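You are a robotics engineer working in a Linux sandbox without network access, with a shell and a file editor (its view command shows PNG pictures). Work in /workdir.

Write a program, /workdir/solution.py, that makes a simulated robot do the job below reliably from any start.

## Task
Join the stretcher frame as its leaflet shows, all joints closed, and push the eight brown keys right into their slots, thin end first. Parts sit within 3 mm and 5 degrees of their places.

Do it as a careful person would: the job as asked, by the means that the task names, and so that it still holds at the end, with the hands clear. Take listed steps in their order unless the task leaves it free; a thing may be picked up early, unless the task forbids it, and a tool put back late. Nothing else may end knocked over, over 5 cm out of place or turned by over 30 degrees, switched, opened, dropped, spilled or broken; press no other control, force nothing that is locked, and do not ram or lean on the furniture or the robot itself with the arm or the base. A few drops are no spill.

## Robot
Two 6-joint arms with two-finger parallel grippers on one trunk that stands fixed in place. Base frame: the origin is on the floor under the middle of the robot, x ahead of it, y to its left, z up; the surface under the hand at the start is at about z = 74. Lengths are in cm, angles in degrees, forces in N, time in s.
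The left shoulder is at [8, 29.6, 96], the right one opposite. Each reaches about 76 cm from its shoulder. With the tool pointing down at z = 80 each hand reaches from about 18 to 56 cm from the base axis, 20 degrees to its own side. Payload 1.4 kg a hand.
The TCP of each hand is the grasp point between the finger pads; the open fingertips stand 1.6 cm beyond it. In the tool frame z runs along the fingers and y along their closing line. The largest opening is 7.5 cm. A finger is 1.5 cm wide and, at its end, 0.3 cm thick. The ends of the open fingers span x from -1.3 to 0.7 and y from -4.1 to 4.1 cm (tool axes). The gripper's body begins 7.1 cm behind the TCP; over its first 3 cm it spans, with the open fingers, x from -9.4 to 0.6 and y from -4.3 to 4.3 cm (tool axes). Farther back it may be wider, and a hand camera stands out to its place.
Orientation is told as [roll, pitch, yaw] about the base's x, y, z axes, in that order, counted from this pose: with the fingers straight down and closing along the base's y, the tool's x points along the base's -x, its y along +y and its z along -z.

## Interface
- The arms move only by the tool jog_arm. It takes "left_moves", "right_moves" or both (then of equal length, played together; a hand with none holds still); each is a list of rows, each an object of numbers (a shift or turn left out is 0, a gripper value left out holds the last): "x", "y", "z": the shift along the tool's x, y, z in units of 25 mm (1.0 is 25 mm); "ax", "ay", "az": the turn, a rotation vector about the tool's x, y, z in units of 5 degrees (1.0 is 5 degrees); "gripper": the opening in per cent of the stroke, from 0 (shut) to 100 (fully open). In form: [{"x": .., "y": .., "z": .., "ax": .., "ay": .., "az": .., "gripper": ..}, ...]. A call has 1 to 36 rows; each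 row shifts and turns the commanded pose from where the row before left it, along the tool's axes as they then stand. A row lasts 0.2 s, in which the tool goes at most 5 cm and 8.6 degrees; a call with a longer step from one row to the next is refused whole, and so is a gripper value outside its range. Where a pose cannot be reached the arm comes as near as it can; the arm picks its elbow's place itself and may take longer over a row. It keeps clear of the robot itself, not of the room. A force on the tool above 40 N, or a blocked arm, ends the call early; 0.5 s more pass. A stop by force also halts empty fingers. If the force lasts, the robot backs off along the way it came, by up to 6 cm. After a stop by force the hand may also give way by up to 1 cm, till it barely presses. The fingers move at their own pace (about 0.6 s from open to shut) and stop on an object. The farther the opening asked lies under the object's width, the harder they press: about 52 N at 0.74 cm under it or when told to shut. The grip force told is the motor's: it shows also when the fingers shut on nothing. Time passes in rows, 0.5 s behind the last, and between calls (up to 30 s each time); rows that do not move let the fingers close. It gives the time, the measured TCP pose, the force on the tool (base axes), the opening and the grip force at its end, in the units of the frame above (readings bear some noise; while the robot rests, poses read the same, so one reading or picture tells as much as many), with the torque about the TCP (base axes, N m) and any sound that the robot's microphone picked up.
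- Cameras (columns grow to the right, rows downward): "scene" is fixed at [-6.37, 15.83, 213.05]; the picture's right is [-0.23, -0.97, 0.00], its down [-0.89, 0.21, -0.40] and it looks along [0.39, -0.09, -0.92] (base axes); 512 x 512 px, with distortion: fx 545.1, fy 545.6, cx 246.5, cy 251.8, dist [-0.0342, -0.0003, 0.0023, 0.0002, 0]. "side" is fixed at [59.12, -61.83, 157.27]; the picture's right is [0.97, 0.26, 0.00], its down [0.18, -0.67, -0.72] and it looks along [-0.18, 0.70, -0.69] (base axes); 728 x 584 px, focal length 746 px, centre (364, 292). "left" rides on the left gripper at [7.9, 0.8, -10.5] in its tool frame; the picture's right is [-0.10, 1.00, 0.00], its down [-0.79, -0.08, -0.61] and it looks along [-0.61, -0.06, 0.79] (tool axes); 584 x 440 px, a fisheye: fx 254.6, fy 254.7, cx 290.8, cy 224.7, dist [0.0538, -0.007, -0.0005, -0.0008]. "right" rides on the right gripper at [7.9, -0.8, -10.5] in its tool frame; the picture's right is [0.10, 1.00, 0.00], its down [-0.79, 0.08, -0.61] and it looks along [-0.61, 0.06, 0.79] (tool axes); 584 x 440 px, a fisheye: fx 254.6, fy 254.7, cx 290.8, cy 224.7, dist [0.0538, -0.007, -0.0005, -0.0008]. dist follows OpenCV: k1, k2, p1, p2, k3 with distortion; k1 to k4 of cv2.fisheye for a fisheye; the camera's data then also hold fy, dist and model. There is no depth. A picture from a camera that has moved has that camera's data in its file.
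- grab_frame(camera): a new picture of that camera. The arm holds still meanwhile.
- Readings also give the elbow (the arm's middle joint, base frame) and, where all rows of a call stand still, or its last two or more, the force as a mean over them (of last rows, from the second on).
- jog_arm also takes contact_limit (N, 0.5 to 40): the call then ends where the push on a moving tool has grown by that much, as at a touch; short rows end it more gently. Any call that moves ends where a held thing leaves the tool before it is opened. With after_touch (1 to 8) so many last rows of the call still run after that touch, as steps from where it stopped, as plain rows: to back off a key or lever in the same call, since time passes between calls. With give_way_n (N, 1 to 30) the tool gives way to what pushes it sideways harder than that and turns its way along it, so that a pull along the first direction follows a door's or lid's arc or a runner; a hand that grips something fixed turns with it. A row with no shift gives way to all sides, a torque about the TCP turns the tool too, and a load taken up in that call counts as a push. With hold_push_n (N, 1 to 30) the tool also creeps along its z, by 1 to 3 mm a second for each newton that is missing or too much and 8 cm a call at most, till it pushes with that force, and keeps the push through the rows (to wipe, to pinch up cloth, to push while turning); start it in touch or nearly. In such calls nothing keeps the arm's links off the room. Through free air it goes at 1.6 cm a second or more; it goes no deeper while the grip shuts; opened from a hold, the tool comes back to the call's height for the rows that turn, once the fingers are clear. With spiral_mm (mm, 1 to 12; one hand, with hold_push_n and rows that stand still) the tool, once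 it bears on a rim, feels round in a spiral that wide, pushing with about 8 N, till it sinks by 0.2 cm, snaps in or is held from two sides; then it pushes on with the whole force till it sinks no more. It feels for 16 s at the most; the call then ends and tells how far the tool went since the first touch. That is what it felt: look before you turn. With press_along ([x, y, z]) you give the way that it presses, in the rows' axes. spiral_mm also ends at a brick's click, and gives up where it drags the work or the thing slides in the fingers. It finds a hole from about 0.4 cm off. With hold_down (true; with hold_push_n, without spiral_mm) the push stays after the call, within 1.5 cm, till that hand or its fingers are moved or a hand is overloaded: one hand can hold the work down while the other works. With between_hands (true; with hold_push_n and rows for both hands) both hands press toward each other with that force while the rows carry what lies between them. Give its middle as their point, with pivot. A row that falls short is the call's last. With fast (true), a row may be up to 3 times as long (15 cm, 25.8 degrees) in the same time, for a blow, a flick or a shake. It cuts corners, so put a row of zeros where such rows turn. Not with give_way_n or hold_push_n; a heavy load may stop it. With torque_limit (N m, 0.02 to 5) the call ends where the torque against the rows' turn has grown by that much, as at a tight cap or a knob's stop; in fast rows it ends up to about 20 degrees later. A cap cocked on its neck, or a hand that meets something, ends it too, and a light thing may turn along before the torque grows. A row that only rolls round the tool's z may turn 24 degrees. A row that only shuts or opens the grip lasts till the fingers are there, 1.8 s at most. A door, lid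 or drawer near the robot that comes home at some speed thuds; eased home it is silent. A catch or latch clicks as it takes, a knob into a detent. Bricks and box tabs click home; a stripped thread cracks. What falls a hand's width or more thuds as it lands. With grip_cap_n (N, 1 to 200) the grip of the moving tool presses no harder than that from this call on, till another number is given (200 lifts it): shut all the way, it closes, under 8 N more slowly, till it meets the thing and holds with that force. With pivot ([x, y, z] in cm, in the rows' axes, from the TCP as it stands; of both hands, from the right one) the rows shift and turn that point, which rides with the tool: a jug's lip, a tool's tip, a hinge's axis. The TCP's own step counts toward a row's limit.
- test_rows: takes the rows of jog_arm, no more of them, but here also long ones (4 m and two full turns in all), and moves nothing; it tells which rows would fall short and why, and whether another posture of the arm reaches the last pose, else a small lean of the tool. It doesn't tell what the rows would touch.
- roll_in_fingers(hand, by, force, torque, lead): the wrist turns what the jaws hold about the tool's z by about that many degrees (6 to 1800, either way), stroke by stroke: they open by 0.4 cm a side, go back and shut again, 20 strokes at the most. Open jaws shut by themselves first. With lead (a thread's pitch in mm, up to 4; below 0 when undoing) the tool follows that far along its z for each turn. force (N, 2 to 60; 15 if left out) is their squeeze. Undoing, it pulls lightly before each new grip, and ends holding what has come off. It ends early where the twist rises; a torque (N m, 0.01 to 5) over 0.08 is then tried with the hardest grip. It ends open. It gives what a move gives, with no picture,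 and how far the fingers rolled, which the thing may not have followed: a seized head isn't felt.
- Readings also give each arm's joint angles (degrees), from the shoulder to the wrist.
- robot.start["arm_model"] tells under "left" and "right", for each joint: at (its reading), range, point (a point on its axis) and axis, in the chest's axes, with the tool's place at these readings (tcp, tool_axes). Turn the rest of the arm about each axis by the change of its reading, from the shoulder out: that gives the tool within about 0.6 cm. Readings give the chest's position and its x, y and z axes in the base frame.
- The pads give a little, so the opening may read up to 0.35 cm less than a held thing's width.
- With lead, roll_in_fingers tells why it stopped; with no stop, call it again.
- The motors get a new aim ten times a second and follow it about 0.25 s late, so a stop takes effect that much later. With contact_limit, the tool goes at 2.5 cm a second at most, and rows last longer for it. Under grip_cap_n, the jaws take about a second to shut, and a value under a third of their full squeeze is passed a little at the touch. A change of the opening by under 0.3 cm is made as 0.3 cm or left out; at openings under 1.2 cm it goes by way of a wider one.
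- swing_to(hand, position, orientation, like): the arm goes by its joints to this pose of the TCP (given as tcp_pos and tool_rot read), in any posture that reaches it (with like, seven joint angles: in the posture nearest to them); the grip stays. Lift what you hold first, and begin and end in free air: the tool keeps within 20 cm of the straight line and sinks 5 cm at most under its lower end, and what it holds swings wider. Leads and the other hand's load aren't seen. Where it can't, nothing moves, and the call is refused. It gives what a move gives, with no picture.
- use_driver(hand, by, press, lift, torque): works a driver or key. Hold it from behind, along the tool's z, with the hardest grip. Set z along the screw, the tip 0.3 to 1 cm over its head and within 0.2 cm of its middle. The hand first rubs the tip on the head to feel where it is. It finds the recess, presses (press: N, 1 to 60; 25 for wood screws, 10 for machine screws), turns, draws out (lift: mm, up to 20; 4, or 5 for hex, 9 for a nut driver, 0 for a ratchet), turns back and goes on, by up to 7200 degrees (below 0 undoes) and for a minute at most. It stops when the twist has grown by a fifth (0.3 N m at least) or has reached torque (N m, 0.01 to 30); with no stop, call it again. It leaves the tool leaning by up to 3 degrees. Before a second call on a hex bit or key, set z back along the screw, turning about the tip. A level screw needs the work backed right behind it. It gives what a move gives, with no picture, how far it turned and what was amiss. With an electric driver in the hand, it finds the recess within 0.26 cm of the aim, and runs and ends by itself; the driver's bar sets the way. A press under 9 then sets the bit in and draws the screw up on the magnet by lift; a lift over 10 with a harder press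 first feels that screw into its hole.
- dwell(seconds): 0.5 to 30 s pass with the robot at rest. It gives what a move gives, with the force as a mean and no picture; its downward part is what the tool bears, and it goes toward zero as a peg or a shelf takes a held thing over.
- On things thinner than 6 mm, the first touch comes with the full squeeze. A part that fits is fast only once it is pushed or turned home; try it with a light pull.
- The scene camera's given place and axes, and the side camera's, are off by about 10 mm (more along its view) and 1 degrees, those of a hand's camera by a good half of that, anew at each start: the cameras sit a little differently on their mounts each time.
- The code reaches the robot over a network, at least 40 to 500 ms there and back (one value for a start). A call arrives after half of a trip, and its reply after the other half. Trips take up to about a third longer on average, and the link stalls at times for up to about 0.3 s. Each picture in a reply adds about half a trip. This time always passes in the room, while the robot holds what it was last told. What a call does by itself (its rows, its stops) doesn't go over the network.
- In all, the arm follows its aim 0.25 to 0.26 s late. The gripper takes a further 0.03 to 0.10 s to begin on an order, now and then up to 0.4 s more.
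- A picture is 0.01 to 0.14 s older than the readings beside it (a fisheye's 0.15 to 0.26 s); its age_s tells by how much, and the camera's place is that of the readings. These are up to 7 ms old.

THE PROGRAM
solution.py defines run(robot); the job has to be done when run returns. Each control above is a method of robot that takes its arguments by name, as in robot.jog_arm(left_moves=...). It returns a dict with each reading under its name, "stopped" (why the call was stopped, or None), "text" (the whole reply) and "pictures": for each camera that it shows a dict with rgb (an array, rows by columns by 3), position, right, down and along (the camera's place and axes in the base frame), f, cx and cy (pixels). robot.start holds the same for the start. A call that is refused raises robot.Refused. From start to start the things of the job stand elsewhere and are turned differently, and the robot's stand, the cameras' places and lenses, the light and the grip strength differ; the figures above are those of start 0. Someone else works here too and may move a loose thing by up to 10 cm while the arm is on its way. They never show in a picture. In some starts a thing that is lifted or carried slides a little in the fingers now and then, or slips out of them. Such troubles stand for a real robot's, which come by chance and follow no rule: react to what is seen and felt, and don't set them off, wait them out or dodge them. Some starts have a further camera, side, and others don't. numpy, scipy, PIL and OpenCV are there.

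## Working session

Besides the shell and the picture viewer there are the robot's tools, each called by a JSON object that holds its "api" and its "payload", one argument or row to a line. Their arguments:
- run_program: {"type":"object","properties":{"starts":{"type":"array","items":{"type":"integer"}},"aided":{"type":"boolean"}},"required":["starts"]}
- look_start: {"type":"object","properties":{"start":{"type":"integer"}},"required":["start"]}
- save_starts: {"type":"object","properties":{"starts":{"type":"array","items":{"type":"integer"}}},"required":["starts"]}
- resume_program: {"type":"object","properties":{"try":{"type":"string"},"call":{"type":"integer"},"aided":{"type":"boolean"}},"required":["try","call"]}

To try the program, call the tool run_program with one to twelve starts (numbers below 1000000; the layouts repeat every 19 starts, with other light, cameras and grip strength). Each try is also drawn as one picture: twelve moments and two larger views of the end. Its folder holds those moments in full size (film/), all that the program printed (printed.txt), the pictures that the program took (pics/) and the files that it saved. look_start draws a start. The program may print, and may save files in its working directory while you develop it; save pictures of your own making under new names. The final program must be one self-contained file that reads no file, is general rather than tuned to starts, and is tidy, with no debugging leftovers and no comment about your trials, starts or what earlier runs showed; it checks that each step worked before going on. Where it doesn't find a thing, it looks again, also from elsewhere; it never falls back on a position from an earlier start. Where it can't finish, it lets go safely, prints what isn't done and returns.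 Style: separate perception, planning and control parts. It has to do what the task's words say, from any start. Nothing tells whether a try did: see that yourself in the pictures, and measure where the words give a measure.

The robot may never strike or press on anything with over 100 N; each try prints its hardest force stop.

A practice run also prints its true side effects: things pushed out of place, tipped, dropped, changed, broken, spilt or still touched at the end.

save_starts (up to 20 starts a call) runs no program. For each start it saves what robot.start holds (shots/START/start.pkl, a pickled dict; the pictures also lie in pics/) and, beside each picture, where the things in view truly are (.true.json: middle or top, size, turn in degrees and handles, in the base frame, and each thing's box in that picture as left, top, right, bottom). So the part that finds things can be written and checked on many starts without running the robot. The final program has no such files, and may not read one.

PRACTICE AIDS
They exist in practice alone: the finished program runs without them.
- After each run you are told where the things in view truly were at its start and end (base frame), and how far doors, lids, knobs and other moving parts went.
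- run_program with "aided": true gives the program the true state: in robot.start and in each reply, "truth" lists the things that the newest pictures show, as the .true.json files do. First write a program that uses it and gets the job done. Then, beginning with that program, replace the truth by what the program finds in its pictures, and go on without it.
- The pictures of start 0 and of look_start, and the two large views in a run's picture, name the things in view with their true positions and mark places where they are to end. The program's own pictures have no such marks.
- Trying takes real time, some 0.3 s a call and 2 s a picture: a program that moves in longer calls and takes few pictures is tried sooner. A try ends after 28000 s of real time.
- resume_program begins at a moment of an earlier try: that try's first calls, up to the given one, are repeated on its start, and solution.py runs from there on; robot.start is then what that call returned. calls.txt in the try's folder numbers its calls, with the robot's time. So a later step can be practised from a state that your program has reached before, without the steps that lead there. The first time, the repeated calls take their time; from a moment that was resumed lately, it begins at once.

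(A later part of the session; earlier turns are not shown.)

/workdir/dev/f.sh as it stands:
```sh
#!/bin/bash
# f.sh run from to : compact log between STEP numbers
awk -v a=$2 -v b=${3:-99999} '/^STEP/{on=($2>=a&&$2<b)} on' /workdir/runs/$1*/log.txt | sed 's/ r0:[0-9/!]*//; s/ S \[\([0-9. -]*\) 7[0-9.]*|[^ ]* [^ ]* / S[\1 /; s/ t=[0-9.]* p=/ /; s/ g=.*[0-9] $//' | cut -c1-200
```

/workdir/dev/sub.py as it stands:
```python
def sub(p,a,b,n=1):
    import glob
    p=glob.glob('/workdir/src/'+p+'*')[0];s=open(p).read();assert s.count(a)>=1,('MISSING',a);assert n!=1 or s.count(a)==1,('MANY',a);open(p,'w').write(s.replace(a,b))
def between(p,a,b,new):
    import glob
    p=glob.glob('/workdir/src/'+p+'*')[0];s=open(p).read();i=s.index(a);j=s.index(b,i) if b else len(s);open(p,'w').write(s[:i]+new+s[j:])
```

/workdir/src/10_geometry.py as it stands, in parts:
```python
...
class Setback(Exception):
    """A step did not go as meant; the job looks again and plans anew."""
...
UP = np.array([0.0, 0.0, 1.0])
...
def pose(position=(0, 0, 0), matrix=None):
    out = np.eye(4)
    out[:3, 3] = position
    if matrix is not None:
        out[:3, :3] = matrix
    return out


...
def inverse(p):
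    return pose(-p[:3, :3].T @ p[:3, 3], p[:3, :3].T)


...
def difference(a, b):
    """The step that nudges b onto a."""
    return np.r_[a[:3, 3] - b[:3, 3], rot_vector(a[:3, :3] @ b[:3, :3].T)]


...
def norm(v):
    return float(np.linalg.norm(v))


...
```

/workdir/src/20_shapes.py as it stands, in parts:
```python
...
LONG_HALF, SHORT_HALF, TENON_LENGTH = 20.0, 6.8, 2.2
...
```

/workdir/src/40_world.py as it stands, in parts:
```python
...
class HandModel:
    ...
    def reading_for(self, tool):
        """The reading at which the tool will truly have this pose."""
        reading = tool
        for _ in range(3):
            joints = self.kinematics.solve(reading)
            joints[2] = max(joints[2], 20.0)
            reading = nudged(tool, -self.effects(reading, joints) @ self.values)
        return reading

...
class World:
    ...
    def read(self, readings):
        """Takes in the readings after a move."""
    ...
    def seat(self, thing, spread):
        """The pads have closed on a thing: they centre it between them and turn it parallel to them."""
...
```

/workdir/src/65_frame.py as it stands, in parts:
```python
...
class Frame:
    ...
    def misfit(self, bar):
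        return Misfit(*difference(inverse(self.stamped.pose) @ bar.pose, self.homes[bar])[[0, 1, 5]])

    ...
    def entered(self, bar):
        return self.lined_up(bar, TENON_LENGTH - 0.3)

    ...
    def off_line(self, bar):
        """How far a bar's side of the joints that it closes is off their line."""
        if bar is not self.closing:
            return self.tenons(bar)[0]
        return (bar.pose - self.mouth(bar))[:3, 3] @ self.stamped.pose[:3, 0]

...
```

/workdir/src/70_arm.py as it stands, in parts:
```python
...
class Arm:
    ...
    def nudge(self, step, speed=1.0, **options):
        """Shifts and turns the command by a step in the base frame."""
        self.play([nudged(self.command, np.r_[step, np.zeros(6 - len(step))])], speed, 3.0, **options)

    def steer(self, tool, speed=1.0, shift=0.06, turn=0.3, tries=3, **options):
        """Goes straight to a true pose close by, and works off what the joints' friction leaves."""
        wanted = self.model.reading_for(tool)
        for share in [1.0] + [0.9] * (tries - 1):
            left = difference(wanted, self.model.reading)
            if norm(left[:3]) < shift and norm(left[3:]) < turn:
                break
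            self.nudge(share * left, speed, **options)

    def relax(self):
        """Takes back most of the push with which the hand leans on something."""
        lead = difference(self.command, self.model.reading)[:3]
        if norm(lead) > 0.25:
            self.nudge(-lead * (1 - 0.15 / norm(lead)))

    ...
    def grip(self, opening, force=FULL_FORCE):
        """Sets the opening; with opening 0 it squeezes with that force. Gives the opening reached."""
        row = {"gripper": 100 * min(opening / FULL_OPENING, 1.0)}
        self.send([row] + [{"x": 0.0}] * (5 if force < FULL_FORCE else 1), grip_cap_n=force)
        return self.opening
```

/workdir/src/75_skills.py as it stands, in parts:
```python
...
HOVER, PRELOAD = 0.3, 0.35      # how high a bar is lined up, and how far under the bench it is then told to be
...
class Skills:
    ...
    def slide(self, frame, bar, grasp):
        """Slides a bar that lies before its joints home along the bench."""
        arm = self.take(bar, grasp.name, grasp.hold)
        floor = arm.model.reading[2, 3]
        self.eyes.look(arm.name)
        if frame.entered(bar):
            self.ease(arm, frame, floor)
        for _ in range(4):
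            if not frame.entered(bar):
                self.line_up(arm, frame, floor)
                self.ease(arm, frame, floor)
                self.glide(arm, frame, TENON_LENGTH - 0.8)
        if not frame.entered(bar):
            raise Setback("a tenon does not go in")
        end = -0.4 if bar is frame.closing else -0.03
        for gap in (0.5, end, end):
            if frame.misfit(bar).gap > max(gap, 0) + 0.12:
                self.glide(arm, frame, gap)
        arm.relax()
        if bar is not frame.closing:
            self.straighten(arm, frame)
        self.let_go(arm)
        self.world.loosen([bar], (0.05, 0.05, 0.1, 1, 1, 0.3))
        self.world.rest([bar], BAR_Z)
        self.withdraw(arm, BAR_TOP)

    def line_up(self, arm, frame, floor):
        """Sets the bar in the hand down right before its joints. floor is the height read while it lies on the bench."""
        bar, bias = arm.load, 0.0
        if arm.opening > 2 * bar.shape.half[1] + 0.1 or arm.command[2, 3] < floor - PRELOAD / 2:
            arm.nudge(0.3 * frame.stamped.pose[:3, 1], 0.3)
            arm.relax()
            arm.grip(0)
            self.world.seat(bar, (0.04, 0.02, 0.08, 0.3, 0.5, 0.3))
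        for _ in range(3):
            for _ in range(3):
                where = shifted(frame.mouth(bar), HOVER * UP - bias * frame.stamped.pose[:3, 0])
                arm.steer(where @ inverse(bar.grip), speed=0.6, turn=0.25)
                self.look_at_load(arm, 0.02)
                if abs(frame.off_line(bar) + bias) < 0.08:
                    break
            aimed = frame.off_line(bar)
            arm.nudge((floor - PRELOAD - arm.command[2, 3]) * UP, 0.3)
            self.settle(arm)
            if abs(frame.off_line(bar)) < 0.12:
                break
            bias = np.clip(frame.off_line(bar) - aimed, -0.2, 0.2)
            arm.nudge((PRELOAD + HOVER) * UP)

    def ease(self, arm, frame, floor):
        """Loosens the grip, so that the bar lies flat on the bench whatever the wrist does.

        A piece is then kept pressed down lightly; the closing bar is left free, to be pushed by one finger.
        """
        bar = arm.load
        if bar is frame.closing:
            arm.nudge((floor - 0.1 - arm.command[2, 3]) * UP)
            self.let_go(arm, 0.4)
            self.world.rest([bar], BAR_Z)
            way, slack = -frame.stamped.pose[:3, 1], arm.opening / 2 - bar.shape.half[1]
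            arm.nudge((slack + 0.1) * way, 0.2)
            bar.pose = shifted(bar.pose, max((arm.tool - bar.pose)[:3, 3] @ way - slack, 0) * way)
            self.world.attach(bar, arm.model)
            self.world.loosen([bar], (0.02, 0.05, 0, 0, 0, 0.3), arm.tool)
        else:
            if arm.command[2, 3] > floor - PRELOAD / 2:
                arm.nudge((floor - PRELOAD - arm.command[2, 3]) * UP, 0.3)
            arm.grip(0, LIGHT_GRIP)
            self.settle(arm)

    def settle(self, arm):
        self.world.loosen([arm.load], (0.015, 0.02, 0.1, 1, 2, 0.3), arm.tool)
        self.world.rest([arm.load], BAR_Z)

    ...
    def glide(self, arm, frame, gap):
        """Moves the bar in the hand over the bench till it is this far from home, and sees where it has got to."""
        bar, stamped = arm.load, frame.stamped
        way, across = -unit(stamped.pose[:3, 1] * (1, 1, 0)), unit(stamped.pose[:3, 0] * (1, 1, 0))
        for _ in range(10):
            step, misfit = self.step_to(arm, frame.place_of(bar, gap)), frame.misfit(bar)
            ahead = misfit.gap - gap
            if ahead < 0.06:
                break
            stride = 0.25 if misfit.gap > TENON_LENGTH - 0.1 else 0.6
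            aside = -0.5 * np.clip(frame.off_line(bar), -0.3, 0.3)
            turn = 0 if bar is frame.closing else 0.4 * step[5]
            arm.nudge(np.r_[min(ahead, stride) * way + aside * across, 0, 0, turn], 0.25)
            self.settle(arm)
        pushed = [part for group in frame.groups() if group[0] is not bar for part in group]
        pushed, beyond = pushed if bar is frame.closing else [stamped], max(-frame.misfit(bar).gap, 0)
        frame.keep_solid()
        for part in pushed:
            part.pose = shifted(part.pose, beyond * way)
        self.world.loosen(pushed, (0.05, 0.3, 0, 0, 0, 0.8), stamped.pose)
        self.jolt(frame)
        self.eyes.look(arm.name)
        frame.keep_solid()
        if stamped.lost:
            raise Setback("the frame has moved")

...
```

```bash
cd /workdir && dev/f.sh 027 350 | sed -n '/enter left/,$p' | cut -c1-170| sed 's/ k[0-9]*:[0-9/]*!//g' | head -80
```

```text
  enter left slot(S1,13.2)
      #368 l n=1 [42.0, 30.63, 77.84] r=[0.7, -3.9, -2.4] F=[-1.7, -0.2, -0.1] w=1.7
      #369 l n=3 [42.15, 30.61, 77.13] r=[0.7, -3.9, -2.4] F=[-0.7, 0.4, 1.1] w=1.7
      #370 l n=1 [42.07, 30.58, 76.9] r=[0.7, -4.1, -2.5] F=[0.9, -0.2, 0.5] w=1.7
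      #371 l n=1 [41.89, 30.57, 76.91] r=[0.7, -4.0, -2.5] F=[0.9, 0.0, -0.1] w=1.7
      #372 l n=6 [41.86, 30.69, 76.89] r=[0.4, -4.1, -2.3] F=[2.2, -1.4, -0.2] w=1.73
    look 373 left 0.3s S1:137/137 L2:100/105 s3:173/190 b4:149/150 s5:36/36 k11:35/35
      held k11 [41.38 31.50 75.53|-0.3 -0.5 1.1] grip [-1.80 -0.02 1.54|179.9 -0.5 -179.5] T[43.6, 30.6, 75.5] -89.0 tip [-1.45  0.1  -0.12] open 0.07
  aim left slot(S1,13.2) 0.07
      #374 l n=7 [43.2, 30.55, 77.32] r=[0.4, -4.6, -2.5] F=[-1.2, -0.3, 0.7] w=1.73
      #375 l n=2 [43.0, 30.62, 77.1] r=[0.4, -4.1, -2.2] F=[-2.2, 0.0, 0.6] w=1.73
    look 376 left 0.3s S1:139/143 L2:161/180 s3:212/217 b4:152/154 s5:21/21 k11:32/35
      held k11 [42.58 31.53 75.79|-0.1 -0.8 1.2] grip [-1.81 -0.02 1.54|-179.9 -0.3 -179.4] T[44.8, 30.6, 75.8] -89.0 tip [-0.26  0.11  0.14] open 0.09
      #377 l n=2 [42.88, 30.49, 77.03] r=[0.4, -4.0, -2.2] F=[-0.4, 0.2, -0.5] w=1.73
    look 378 left 0.3s S1:140/141 L2:156/180 s3:202/216 b4:153/155 s5:22/22 k11:34/35
      held k11 [42.44 31.49 75.71|-0.0 -0.7 1.2] grip [-1.81 -0.02 1.54|-179.8 -0.2 -179.3] T[44.7, 30.6, 75.7] -88.0 tip [-0.4   0.08  0.06] open 0.08
      #379 l n=1 [42.9, 30.44, 76.99] r=[0.4, -3.9, -2.2] F=[-2.2, 0.6, -0.2] w=1.73
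      #380 l n=1 [43.01, 30.41, 77.06] r=[0.4, -4.1, -2.3] F=[1.1, 1.0, -0.1] w=1.73
      #381 l n=1 [42.88, 30.43, 76.98] r=[0.4, -3.9, -2.3] F=[0.6, -0.2, -0.3] w=1.73
    look 382 left 0.3s S1:141/142 L2:164/181 s3:207/217 b4:154/157 s5:22/22 k11:27/35
      held k11 [42.44 31.41 75.65|-0.1 -0.7 1.3] grip [-1.81 -0.02 1.54|-179.9 -0.2 -179.4] T[44.7, 30.5, 75.6] -88.0 tip [-0.42  0.   -0.  ] open 0.09
  advance left slot(S1,13.2) 0.8
      #383 l n=22 [44.11, 30.4, 77.1] r=[0.4, -4.2, -2.3] F=[-2.1, 0.1, -0.1] w=1.73
    look 384 left 0.3s S1:164/173 L2:89/89 s3:199/212 b4:154/162 s5:13/13 k11:15/15
      held k11 [43.66 31.41 75.74|-0.1 -0.7 1.2] grip [-1.80 -0.02 1.57|-179.8 -0.5 -179.4] T[45.9, 30.5, 75.7] -89.0 tip [ 0.84 -0.08  0.08] open 0.08
  advance left slot(S1,13.2) 1.75
      #385 l n=17 [45.02, 30.3, 77.03] r=[0.4, -4.1, -2.2] F=[-1.3, 0.5, 0.7] w=1.75
    look 386 left 0.3s S1:190/209 L2:47/47 s3:188/223 b4:151/160 s5:8/8 k11:14/14
      held k11 [44.55 31.33 75.67|-0.1 -0.2 1.4] grip [-1.78 -0.02 1.58|-179.8 -0.9 -179.4] T[46.8, 30.4, 75.7] -88.0 tip [ 1.7  -0.12 -0.01] open 0.09
      #387 l n=1 [45.03, 30.27, 77.03] r=[0.4, -4.1, -2.2] F=[-0.7, 0.4, 0.1] w=1.75
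      #388 l n=2 [45.03, 30.23, 77.02] r=[0.4, -4.1, -2.3] F=[-1.6, 0.0, 0.4] w=2.35
      #389 l n=5 [45.0, 29.95, 80.08] r=[0.4, -3.9, -2.5] F=[1.0, 0.5, -0.3] w=2.35
    look 390 left 0.3s S1:189/204 L2:70/71 s3:193/201 b4:138/146 s5:43/43
STEP 390 t=545.0 s3[ 0.02  0.05 -0.04] s5[-0.08  0.02  0.01] b4[-0.05  0.1  -0.1 ] L2[0.01 0.07 0.04] keys 1.79
  squeeze slot(S1,13.2) k11[44.63 31.29 75.65|0.1 0.0 0.5] left hold(at0.4 flip0 p0 sk0) c0.0
      #391 l n=16 [47.5, 30.04, 80.86] r=[-3.0, -0.9, 86.2] F=[1.2, -0.8, -0.8] w=7.46
    look 392 left 0.2s S1:143/154 L2:166/166 s3:99/108 b4:138/146! s5:43/43!
      #393 l n=3 [47.35, 30.56, 79.7] r=[-2.9, -0.9, 87.1] F=[-0.9, 0.1, 0.4] w=7.46
      #394 l n=1 [47.42, 30.63, 79.38] r=[-3.2, -1.0, 87.1] F=[-0.2, -0.4, -0.1] w=7.46
      #395 l n=1 [47.32, 30.59, 79.35] r=[-3.2, -1.0, 87.1] F=[1.8, 0.2, 0.2] w=7.46
    look 396 left 0.2s S1:188/204 L2:177/177 s3:107/113 b4:138/146! s5:43/43!
      #397 l n=1 [47.33, 30.54, 79.4] r=[-3.2, -1.0, 87.1] F=[0.8, -0.4, -0.7] w=7.46
      #398 l n=1 [47.45, 30.67, 79.56] r=[-3.3, -0.7, 87.2] F=[0.0, 0.1, -0.3] w=7.46
      #399 l n=1 [47.51, 30.56, 79.64] r=[-3.1, -0.7, 87.0] F=[-1.9, -0.3, -0.2] w=7.46
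      #400 l n=7 [47.21, 30.49, 76.68] r=[-2.7, -0.9, 86.7] F=[-2.0, 0.8, 0.9] w=7.46
      #401 l n=1 [47.36, 30.46, 76.58] r=[-3.1, -0.9, 86.8] F=[1.0, 1.0, 0.5] w=7.46
      #402 l n=2 [47.77, 30.5, 76.68] r=[-3.5, -1.0, 86.7] F=[-1.8, -0.9, 0.9] w=7.46
      #403 l n=6 [47.75, 30.48, 76.68] r=[-3.2, -1.0, 86.5] F=[0.3, -0.8, 1.4] w=5.74
      #404 l n=6 [47.76, 30.48, 76.68] r=[-3.2, -1.0, 86.5] F=[0.0, 0.1, 1.4] w=5.69
      #405 l n=2 [47.77, 30.49, 76.7] r=[-3.2, -1.0, 86.5] F=[-0.5, 0.4, 0.2] w=6.7
      #406 l n=5 [47.8, 30.12, 80.14] r=[-3.1, -0.9, 86.2] F=[0.0, -0.2, -1.0] w=6.7
    look 407 left 0.2s S1:144/149 L2:160/161 s3:103/110 b4:138/146! s5:43/43!
STEP 407 t=571.4 s3[-0.    0.15  0.11] s5[-0.12  0.03  0.09] b4[-0.08  0.11  0.01] L2[-0.    0.14  0.11] keys 2.40
 bring k6[44.55 -10.33 75.87|-0.0 0.0 -92.7]
  take k6[44.55 -10.33 75.87|-0.0 0.0 -92.7] right hold(at-2.1 flip1 p0 sk0)
      #408 l n=17 [19.83, 52.05, 96.96] r=[3.4, -0.8, -3.9] F=[1.4, 1.0, -0.2] w=6.7
      #409 r n=25 [46.62, -9.16, 79.78] r=[0.4, -0.6, 85.7] F=[2.7, 1.2, -0.5] w=3.3
    look 410 right 0.3s S1:8/8 L2:38/38 s3:103/110! b4:138/146! s5:56/56
      #411 r n=4 [46.54, -9.05, 78.32] r=[0.3, -0.7, 86.0] F=[-0.8, -0.8, 0.9] w=3.3
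      #412 r n=1 [46.42, -9.1, 77.86] r=[0.1, -0.7, 86.2] F=[1.4, 1.3, -1.0] w=3.3
      #413 r n=1 [46.69, -8.95, 78.22] r=[0.0, -0.6, 86.5] F=[0.4, 1.2, 0.5] w=3.3
    look 414 right 0.3s S1:5/6 L2:37/37 s3:103/110! b4:138/146! s5:41/42
      #415 r n=1 [46.42, -9.13, 78.11] r=[0.4, -0.3, 86.4] F=[2.5, 1.8, -0.9] w=3.3
      #416 r n=1 [46.47, -9.13, 78.16] r=[0.4, -0.3, 86.4] F=[-0.4, 0.0, -0.2] w=3.3
    look 417 right 0.3s S1:5/6! L2:36/36 s3:103/110! b4:138/146! s5:41/41
      #418 r n=1 [46.61, -9.12, 78.28] r=[0.2, -0.5, 86.1] F=[2.1, 0.7, -1.0] w=3.3
      #419 r n=3 [46.54, -9.23, 77.54] r=[0.2, -0.5, 86.0] F=[0.0, -0.2, 0.1] w=3.3
      #420 r n=1 [46.55, -9.16, 77.16] r=[0.2, -0.5, 86.0] F=[1.8, 0.2, 0.5] w=3.3
      #421 r n=1 [46.65, -9.15, 77.2] r=[0.1, -0.6, 85.8] F=[-2.6, -2.1, 0.9] w=3.3
      #422 r n=6 [46.58, -9.17, 77.13] r=[0.3, -0.5, 85.8] F=[0.4, 0.4, 0.1] w=1.73
      #423 r n=4 [46.47, -9.23, 78.44] r=[0.4, -0.4, 85.8] F=[2.1, 1.4, -0.6] w=1.73
    look 424 right 0.3s S1:5/6! L2:36/36 s3:103/110! b4:138/146! s5:41/41 k6:29/36
      held k6 [44.47 -10.40 77.08|-0.1 0.1 -91.5] grip [2.13 -0.05 1.32|-180.0 -0.2 -1.3] T[46.5, -11.3, 77.3] 178.0
      #425 r n=11 [28.61, -8.22, 76.89] r=[0.7, -0.4, 87.2] F=[0.4, 0.5, 0.5] w=1.73
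    look 426 right 0.2s S1:82/82 L2:36/36! s3:103/110! b4:138/146! s5:81/82 k6:32/35
      held k6 [26.84 -9.64 75.77|-0.1 -1.5 -90.3] grip [2.08 -0.04 1.29|179.9 1.4 -1.4] T[28.9, -10.4, 75.8] 179.0
  lay right [26.70 -9.60 74.25|0.0 0.0 -90.0]
      #427 r n=2 [28.41, -8.26, 77.0] r=[0.4, -1.3, 87.3] F=[0.7, 1.6, -1.0] w=1.73
      #428 r n=1 [28.37, -8.16, 77.07] r=[0.6, -2.0, 87.7] F=[0.9, 0.9, -0.7] w=1.73
      #429 r n=4 [28.55, -8.26, 75.74] r=[0.8, -1.9, 87.4] F=[-1.0, -1.1, 0.9] w=1.73
```

```bash
cd /workdir && cat > /tmp/e3.py <<'EOF'
import sys;sys.path.insert(0,'dev')
from sub import *
between('70','    def steer(self','    def relax(','''    def steer(self, tool, speed=1.0, shift=0.06, turn=0.5, tries=3, **options):
        """Goes straight to a true pose close by, and works off what the joints' friction leaves.

        The wrist sticks in small turns, which would shift the tool; so these are left out.
        """
        wanted = self.model.reading_for(tool)
        for share in [1.0] + [0.85] * (tries - 1):
            left = difference(wanted, self.model.reading)
            left[3:] *= norm(left[3:]) >= turn
            if norm(left[:3]) < shift and not left[3:].any():
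                break
            self.nudge(share * left, speed, **options)

    def press_to(self, floor, depth):
        """Tells the tool to be under a height as read; the depth holds at 40 cm from the base, nearer the arm is stiffer."""
        radius = norm(self.command[:2, 3] - self.model.kinematics.base[:2])
        self.nudge((floor - depth * min(radius / 40, 1) - self.command[2, 3]) * UP, 0.3)

''')
sub('75',"arm.steer(where @ inverse(bar.grip), speed=0.6, turn=0.25)","arm.steer(where @ inverse(bar.grip), speed=0.6, turn=0.4)")
sub('75','''            arm.nudge((floor - PRELOAD - arm.command[2, 3]) * UP, 0.3)
            self.settle(arm)
''','''            arm.press_to(floor, PRELOAD / (2 if bar is frame.closing else 1))
            self.settle(arm)
''')
sub('75','''            arm.nudge((floor - 0.1 - arm.command[2, 3]) * UP)
''','')
sub('75','''            if arm.command[2, 3] > floor - PRELOAD / 2:
                arm.nudge((floor - PRELOAD - arm.command[2, 3]) * UP, 0.3)
''','')
sub('75','''        if frame.entered(bar):
            self.ease(arm, frame, floor)
        for _ in range(4):
            if not frame.entered(bar):
                self.line_up(arm, frame, floor)
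                self.ease(arm, frame, floor)
                self.glide(arm, frame, TENON_LENGTH - 0.8)
        if not frame.entered(bar):
            raise Setback("a tenon does not go in")
''','''        if frame.entered(bar):
            if bar is not frame.closing:
                arm.press_to(floor, PRELOAD)
            self.ease(arm, frame)
        for attempt in range(5):
            if frame.entered(bar):
                break
            if attempt == 4:
                raise Setback("a tenon does not go in")
            if attempt:
                arm.nudge(0.3 * frame.stamped.pose[:3, 1], 0.3)
                arm.relax()
                arm.grip(0)
                self.world.seat(bar, (0.04, 0.02, 0.08, 0.3, 0.5, 0.3))
            self.line_up(arm, frame, floor)
            self.ease(arm, frame)
            self.glide(arm, frame, TENON_LENGTH - 0.8)
''')
between('75','''        if arm.opening > 2 * bar.shape.half[1] + 0.1 or''','''        for _ in range(3):
            for _ in range(3):''','')
sub('75','def ease(self, arm, frame, floor):','def ease(self, arm, frame):')
sub('75','''            aside = -0.5 * np.clip(frame.off_line(bar), -0.3, 0.3)
''','''            squaring = bar is frame.closing and misfit.gap < TENON_LENGTH - 0.7
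            aside = -0.5 * np.clip(misfit.aside if squaring else frame.off_line(bar), -0.3, 0.3) * min(ahead / 0.25, 1)
''')
sub('75',"            if ahead < 0.06:\n","            if ahead < (0.06 if gap > -0.1 else 0.15):\n")
sub('75',"min(ahead, stride) * way","min(ahead + 0.05, stride) * way")
sub('75',"end = -0.4 if bar is frame.closing else -0.03","end = -0.45 if bar is frame.closing else 0.0")
s=open('dev/fake.py').read();print(s)
EOF
python3 /tmp/e3.py
```

```text
"""Offline test of planner + job logic: perfect arms, no pictures."""
import sys;sys.path.insert(0,'/workdir/dev')
from lib import *
import traceback
class Fake:
    class Refused(Exception): pass
    def __init__(s,W):
        s.W=W;s.p={h:W.hands[h].reading.copy() for h in HANDS};s.w={h:7.5 for h in HANDS};s.n=0;s.rows=0;s.minm=99
    def jog_arm(s,**k):
        s.n+=1;h='left' if 'left_moves' in k else 'right';K=s.W.hands[h].kinematics;stop=None
        for r in k[h+'_moves']:
            s.rows+=1
            v=np.array([r.get(a,0) for a in('x','y','z','ax','ay','az')])
            assert norm(v[:3])<=2 and norm(v[3:])<=1.72,r
            s.p[h]=s.p[h]@pose(2.5*v[:3],rot(5*v[3:]))
            j=K.solve(s.p[h]);m=np.minimum(j-K.range[:,0],K.range[:,1]-j).min()
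            if m<0 or j[2]<32: print('   LIMIT',h,j,s.p[h][:3,3])
            if 'gripper' in r:
                s.w[h]=r['gripper']*.075
                if s.w[h]==0:
                    T=s.W.hands[h].tool
                    if s.mode=='squeeze': s.w[h]=5.7
                    elif s.thing is not None: s.w[h]=2*s.thing.shape.corners[0,:,1].max()-.1
        o={'stopped':stop}
        for a in HANDS:
            o[a+'_tcp_pos']=s.p[a][:3,3];o[a+'_tool_rot']=Rotation.from_matrix(s.p[a][:3,:3]@TOOL_DOWN).as_euler('xyz',degrees=True);o[a+'_grip_width']=s.w[a]
        return o
def pp(p): return f'({p[0,3]:.1f},{p[1,3]:.1f},{yaw_of(p):.0f})'
def nm(W,t): return {LONG:'L',SHORT:'s',BRACE:'b',KEY:'k',RACK:'r'}[t.shape].replace('L','S' if t is max(W.longs,key=lambda b:b.stamp) else 'L')+str(W.all.index(t))
def hd(h):
    z=h.tool[:3,2];return f'at{h.tool[0,3]+1.6*z[0]:.0f} p{np.degrees(np.arcsin(z[0])):.0f} sk{h.skew}'
def go(n,verbose):
    E=load_eyes(n);W=E.world;R=Fake(W);R.mode=None;R.thing=None
    J=Job.__new__(Job);J.eyes,J.world,J.planner=E,W,Planner(E);J.skills=Skills(R,J.planner);J.tries=Counter();J.frame=None;J.checked=False
    looks=[0];ev=[]
    def look(c): looks[0]+=1
    E.look=look;E.survey=lambda:None
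    for b in W.longs+W.pieces:
        if b.facing<1.5:
            tr=[true_pose(t) for t in pickle.load(open(f'/workdir/recs/{n}.pkl','rb'))[1][0][2]['truth']]
            p=min((p for k,p in tr if k),key=lambda p:norm(p[:2,3]-b.pose[:2,3]))
            if p[:3,0]@b.pose[:3,0]<0: b.pose=b.pose@flat(0,0,0,180)
            b.facing=2
    S=J.skills
    def wrapf(name,f):
        o=getattr(S,name)
        def g(*a,**k):
            t=f(*a);ev.append(t)
            if verbose and t: print('  ',t,flush=True)
            return o(*a,**k)
        setattr(S,name,g)
    def tk(t,h,hold): R.mode=None;R.thing=t;return f'{h[0]}:{nm(W,t)}{pp(t.pose)} {hd(hold)}'
    def sq(f,s,k,g): R.mode='squeeze';return f'{g.name[0]}:sq'
    def pl(b,p): R.mode=None;R.thing=None;return f'{p.name[0]}:PULL {nm(W,b)}{pp(b.pose)} {hd(p.hold)} {p.length}'
    wrapf('take',tk);wrapf('squeeze',sq);wrapf('pull',pl);wrapf('lay',lambda a,w:f'>{pp(w)}');wrapf('slide',lambda *a:'slide');wrapf('enter',lambda *a:'>in')
    on=J.note
    def note(e):
        ev.append('SETBACK '+str(e));print('  SETBACK',e,ev[-3:-1],traceback.extract_tb(e.__traceback__)[-1].name,flush=True)
        if J.tries['setback',]>4: raise GiveUp(e)
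        on(e)
    J.note=note
    t=time.time();J.run()
    print(n-19,f'site {pp(J.planner.site)} calls {R.n} looks {looks[0]} rows {R.rows} {time.time()-t:.0f}s takes',sum(':' in e and 'sq' not in e for e in ev),'pulls',sum('PULL' in e for e in ev),'skews',[e.split('sk')[1] for e in ev if ' sk' in e and 'sk0' not in e and 'PULL' not in e],flush=True)
if __name__=='__main__':
    for a in sys.argv[1:]: go(int(a)+19,len(sys.argv)==2)
```

```bash
cd /workdir && ls . src dev runs | head -100 && wc -l src/* dev/*.py && cat build.sh && cat dev/harness.py
```

```text
.:
build.sh
dev
lay.py
pics
recs
runs
shots
solution.py
src
src_old
start0

dev:
all.sh
base.py
crop.py
devtools.py
ex1.py
ex10.py
ex11.py
ex12.py
ex13.py
ex14.py
ex15.py
ex16.py
ex17.py
ex18.py
ex2.py
ex3.py
ex4.py
ex5.py
ex6.py
ex7.py
ex8.py
ex9.py
exlib.py
f.sh
fake.py
harness.py
kin.py
lib.py
lib0.py
m.py
mont.py
opt.py
pl18.py
pl19.py
pl20.py
plotlay.py
sub.py
t1.py
t10.py
t11.py
t12.py
t13.py
t14.py
t15.py
t16.py
t17.py
t18.py
t19.py
t2.py
t20.py
t21.py
t22.py
t3.py
t4.py
t5.py
t6.py
t7.py
t8.py
t9.py

runs:
002_start14
003_start14
004_start14
005_start0
005_start14
006_start14
007_start14
008_start14
009_start14
010_start14
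011_start14
012_start14
013_start14
014_start22
014_start3
015_start14
016_start1
016_start16
017_start1
017_start23
018_start1
018_start16
019_start12
019_start3
   141 src/10_geometry.py
    61 src/15_kinematics.py
   132 src/20_shapes.py
   290 src/30_edges.py
   132 src/35_search.py
   339 src/40_world.py
   188 src/45_eyes.py
   154 src/50_holds.py
   148 src/55_space.py
   220 src/60_plan.py
    86 src/65_frame.py
   114 src/70_arm.py
   386 src/75_skills.py
   223 src/80_job.py
    37 dev/base.py
    10 dev/crop.py
    45 dev/devtools.py
    20 dev/ex1.py
    11 dev/ex10.py
    35 dev/ex11.py
    32 dev/ex12.py
    35 dev/ex13.py
    40 dev/ex14.py
    34 dev/ex15.py
    16 dev/ex16.py
    21 dev/ex17.py
    15 dev/ex18.py
    25 dev/ex2.py
    39 dev/ex3.py
    34 dev/ex4.py
    40 dev/ex5.py
    11 dev/ex6.py
    43 dev/ex7.py
    23 dev/ex8.py
    23 dev/ex9.py
    14 dev/exlib.py
    65 dev/fake.py
   104 dev/harness.py
    27 dev/kin.py
    38 dev/lib.py
    64 dev/lib0.py
    13 dev/m.py
    11 dev/mont.py
     1 dev/opt.py
    19 dev/pl18.py
    11 dev/pl19.py
    21 dev/pl20.py
    27 dev/plotlay.py
     6 dev/sub.py
    10 dev/t1.py
    13 dev/t10.py
    18 dev/t11.py
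    22 dev/t12.py
    42 dev/t13.py
    17 dev/t14.py
    40 dev/t15.py
    18 dev/t16.py
    16 dev/t17.py
    13 dev/t18.py
     8 dev/t19.py
    15 dev/t2.py
     9 dev/t20.py
    12 dev/t21.py
    12 dev/t22.py
    24 dev/t3.py
    56 dev/t4.py
    48 dev/t5.py
    24 dev/t6.py
    27 dev/t7.py
    13 dev/t8.py
     5 dev/t9.py
  4086 total
#!/bin/bash
# build.sh [dev files...] : src + dev files -> solution.py
cd /workdir; cat src/*.py "$@" > solution.py; python3 -m py_compile solution.py && rm -rf __pycache__
# ---------------- development harness (not part of the final program) ----------------
import pickle,time,json,io,os,sys,traceback
np.set_printoptions(precision=2,suppress=True,linewidth=200)
LOG=open('log.txt','w',buffering=1)
def say(*a): print(*a,file=LOG)
def pp(p):
    e=Rotation.from_matrix(p[:3,:3]).as_euler('xyz',degrees=True);return f'[{p[0,3]:.2f} {p[1,3]:.2f} {p[2,3]:.2f}|{e[0]:.1f} {e[1]:.1f} {e[2]:.1f}]'
class Spy:
    def __init__(s,robot): s.robot=robot;s.n=0;s.start=robot.start;s.Refused=robot.Refused;s.last=robot.start;s.truth=None
    def __getattr__(s,name):
        f=getattr(s.robot,name)
        def g(**k):
            s.n+=1;r=f(**k);s.truth=r.get('truth') or s.truth
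            if name=='jog_arm':
                s.last=r;h='left' if 'left_moves' in k else 'right'
                extra=[l for l in r['text'].split('\n') if l and not l.startswith(('left_','right_','chest','clock','left joints','right joints','stops so far','truth'))]
                say(f"      #{s.n} {h[0]} n={len(k[h+'_moves'])} t={r['clock']} p={r[h+'_tcp_pos']} r={r[h+'_tool_rot']} F={r[h+'_ft_force']} w={r[h+'_grip_width']} g={r[h+'_grip_force']}",'EVENT '+str(extra) if extra else '')
            return r
        return g
SHAPES=dict(LONG=LONG,SHORT=SHORT,BRACE=BRACE,KEY=KEY,RACK=RACK)
class _P(pickle.Pickler):
    def persistent_id(s,o):
        if isinstance(o,Spy): return ('robot',)
        if isinstance(o,Shape):
            for k,v in SHAPES.items():
                if v is o: return ('g',k)
        if isinstance(o,type) and globals().get(o.__name__) is o and o.__module__==World.__module__: return ('g',o.__name__)
class _U(pickle.Unpickler):
    def persistent_load(s,p): return s.robot if p[0]=='robot' else globals()[p[1]]
JOB=None;SPY=None
def nm(t):
    W=JOB.world
    return {LONG:'S' if t is max(W.longs,key=lambda b:b.stamp) else 'L',SHORT:'s',BRACE:'b',KEY:'k',RACK:'r'}[t.shape]+str(W.all.index(t))
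def show(a):
    if isinstance(a,Thing): return nm(a)+(pp(a.pose) if a.pose is not None else '')
    if isinstance(a,Arm): return a.name
    if isinstance(a,Hold): z=a.tool[:3,2];return f'hold(at{a.tool[0,3]+1.6*z[0]:.1f} flip{int(a.tool[0,0]>0)} p{np.degrees(np.arcsin(z[0])):.0f} sk{a.skew})'
    if isinstance(a,(Grasp,Pull)): return a.name+' '+show(a.hold)+f' c{a.cost:.1f}'
    if isinstance(a,Slot): return f'slot({nm(a.bar)},{a.at})'
    if isinstance(a,np.ndarray): return pp(a) if a.shape==(4,4) else str(a.mean(0)) if a.ndim==2 else str(a)
    if isinstance(a,(str,float,int)): return str(a)
    return ''
def truth_of(t):
    names={LONG:'stretcher bar',SHORT:'short',BRACE:'brace',KEY:'canvas key',RACK:'key rest'}
    c=[x for x in SPY.truth or [] if names[t.shape] in x['name'] and (t.shape is not LONG or 'short' not in x['name'])]
    if not c: return ''
    x=min(c,key=lambda x:norm(x['centre']-t.pose[:3,3]));return f" T{x['centre']} {x['yaw']}"
def dump(view,name):
    im=cv2.resize(view.rgb.astype(np.uint8)[...,::-1],None,fx=2,fy=2,interpolation=cv2.INTER_CUBIC)
    o=getattr(view,'outline',None)
    if o is not None and hasattr(o,'target'):
        for p,k in zip(o.target-o.error[:,None]*o.normals,o.good):
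            cv2.circle(im,tuple(np.rint(((p+.5)*2-.5)*16).astype(int).tolist()),14,(255,0,0) if k else (0,0,255),-1,cv2.LINE_AA,4)
    os.makedirs('fit',exist_ok=True);cv2.imwrite(f'fit/{name}.jpg',im,[1,80])
def trace_calls(cls,names,indent):
    for name in names:
        def make(name,f):
            def g(self,*a,**k):
                say(indent+name,*filter(None,map(show,a)));return f(self,*a,**k)
            return g
        setattr(cls,name,make(name,getattr(cls,name)))
trace_calls(Skills,'survey view take lay pull slide line_up ease straighten glide enter advance aim squeeze put_down'.split(),'  ')
trace_calls(Job,['bring'],' ')
_look=Eyes.look
def look(self,camera):
    t=time.process_time();v=_look(self,camera);W=self.world;dump(v,f'{SPY.n:03d}_{camera}')
    out=f'    look {SPY.n} {camera} {time.process_time()-t:.1f}s '+' '.join(f'{nm(t)}:{t.matched}/{t.shown}'+('' if t in v.seen else '!') for t in W.things if t.shown>5 and (t.shape is not KEY or t.holder or t.share<.6))
    out+=''.join(' LOST '+nm(t) for t in W.all if t.lost)
    F=JOB.frame
    for t in W.things:
        if t.holder:
            out+=f'\n      held {nm(t)} {pp(t.pose)} grip {pp(t.grip)}{truth_of(t)}'
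            if F and t in F.homes and F.lined_up(t,7): out+=f' misfit {np.array(F.misfit(t))} off {F.off_line(t):.2f} S {pp(F.stamped.pose)}'
            if F and t.shape is KEY:
                s=min(F.slots,key=lambda s:norm(s.tip_of(t)))
                if norm(s.tip_of(t))<4: out+=f' tip {s.tip_of(t)} open {F.openness():.2f}'
    say(out);return v
Eyes.look=look
_note=Job.note
def note(self,e):
    say('SETBACK',SPY.n,e,[f.name for f in traceback.extract_tb(e.__traceback__)][1:]);_note(self,e)
Job.note=note
def status():
    F=JOB.frame
    if not F: return ' '.join(f'{nm(t)}({t.pose[0,3]:.1f},{t.pose[1,3]:.1f},{yaw_of(t.pose):.0f})f{t.facing:.1f}' for t in JOB.world.longs+JOB.world.pieces if not t.lost)
    return ' '.join(f'{nm(b)}{np.array(F.misfit(b))}' for b in F.homes if F.lined_up(b,7))+' keys '+' '.join(f'{s.tip_of(F.key_in(s))[0]:.2f}' for s in F.slots if F.key_in(s))
_find=Job.find_parts
def find_parts(self):
    say(f'STEP {SPY.n} t={SPY.last["clock"]}',status());os.makedirs('ck',exist_ok=True)
    with open(f'ck/{SPY.n:04d}.pkl','wb') as f: _P(f).dump((SPY.n,self))
    if globals().get('STOP_AT') and SPY.n>STOP_AT: raise GiveUp('dev stop')
    return _find(self)
Job.find_parts=find_parts
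def run(robot):
    global JOB,SPY
    SPY=Spy(robot);t=time.time()
    try:
        if globals().get('RESUME'):
            u=_U(open(RESUME,'rb'));u.robot=SPY;SPY.n,JOB=u.load()
        else: JOB=Job(SPY)
        JOB.run();say('END',SPY.n,status(),f'{time.time()-t:.0f}s cpu {time.process_time():.0f}')
        robot.grab_frame(camera='scene')
    except Exception:
        say('CRASH',traceback.format_exc());print('CRASH')
```

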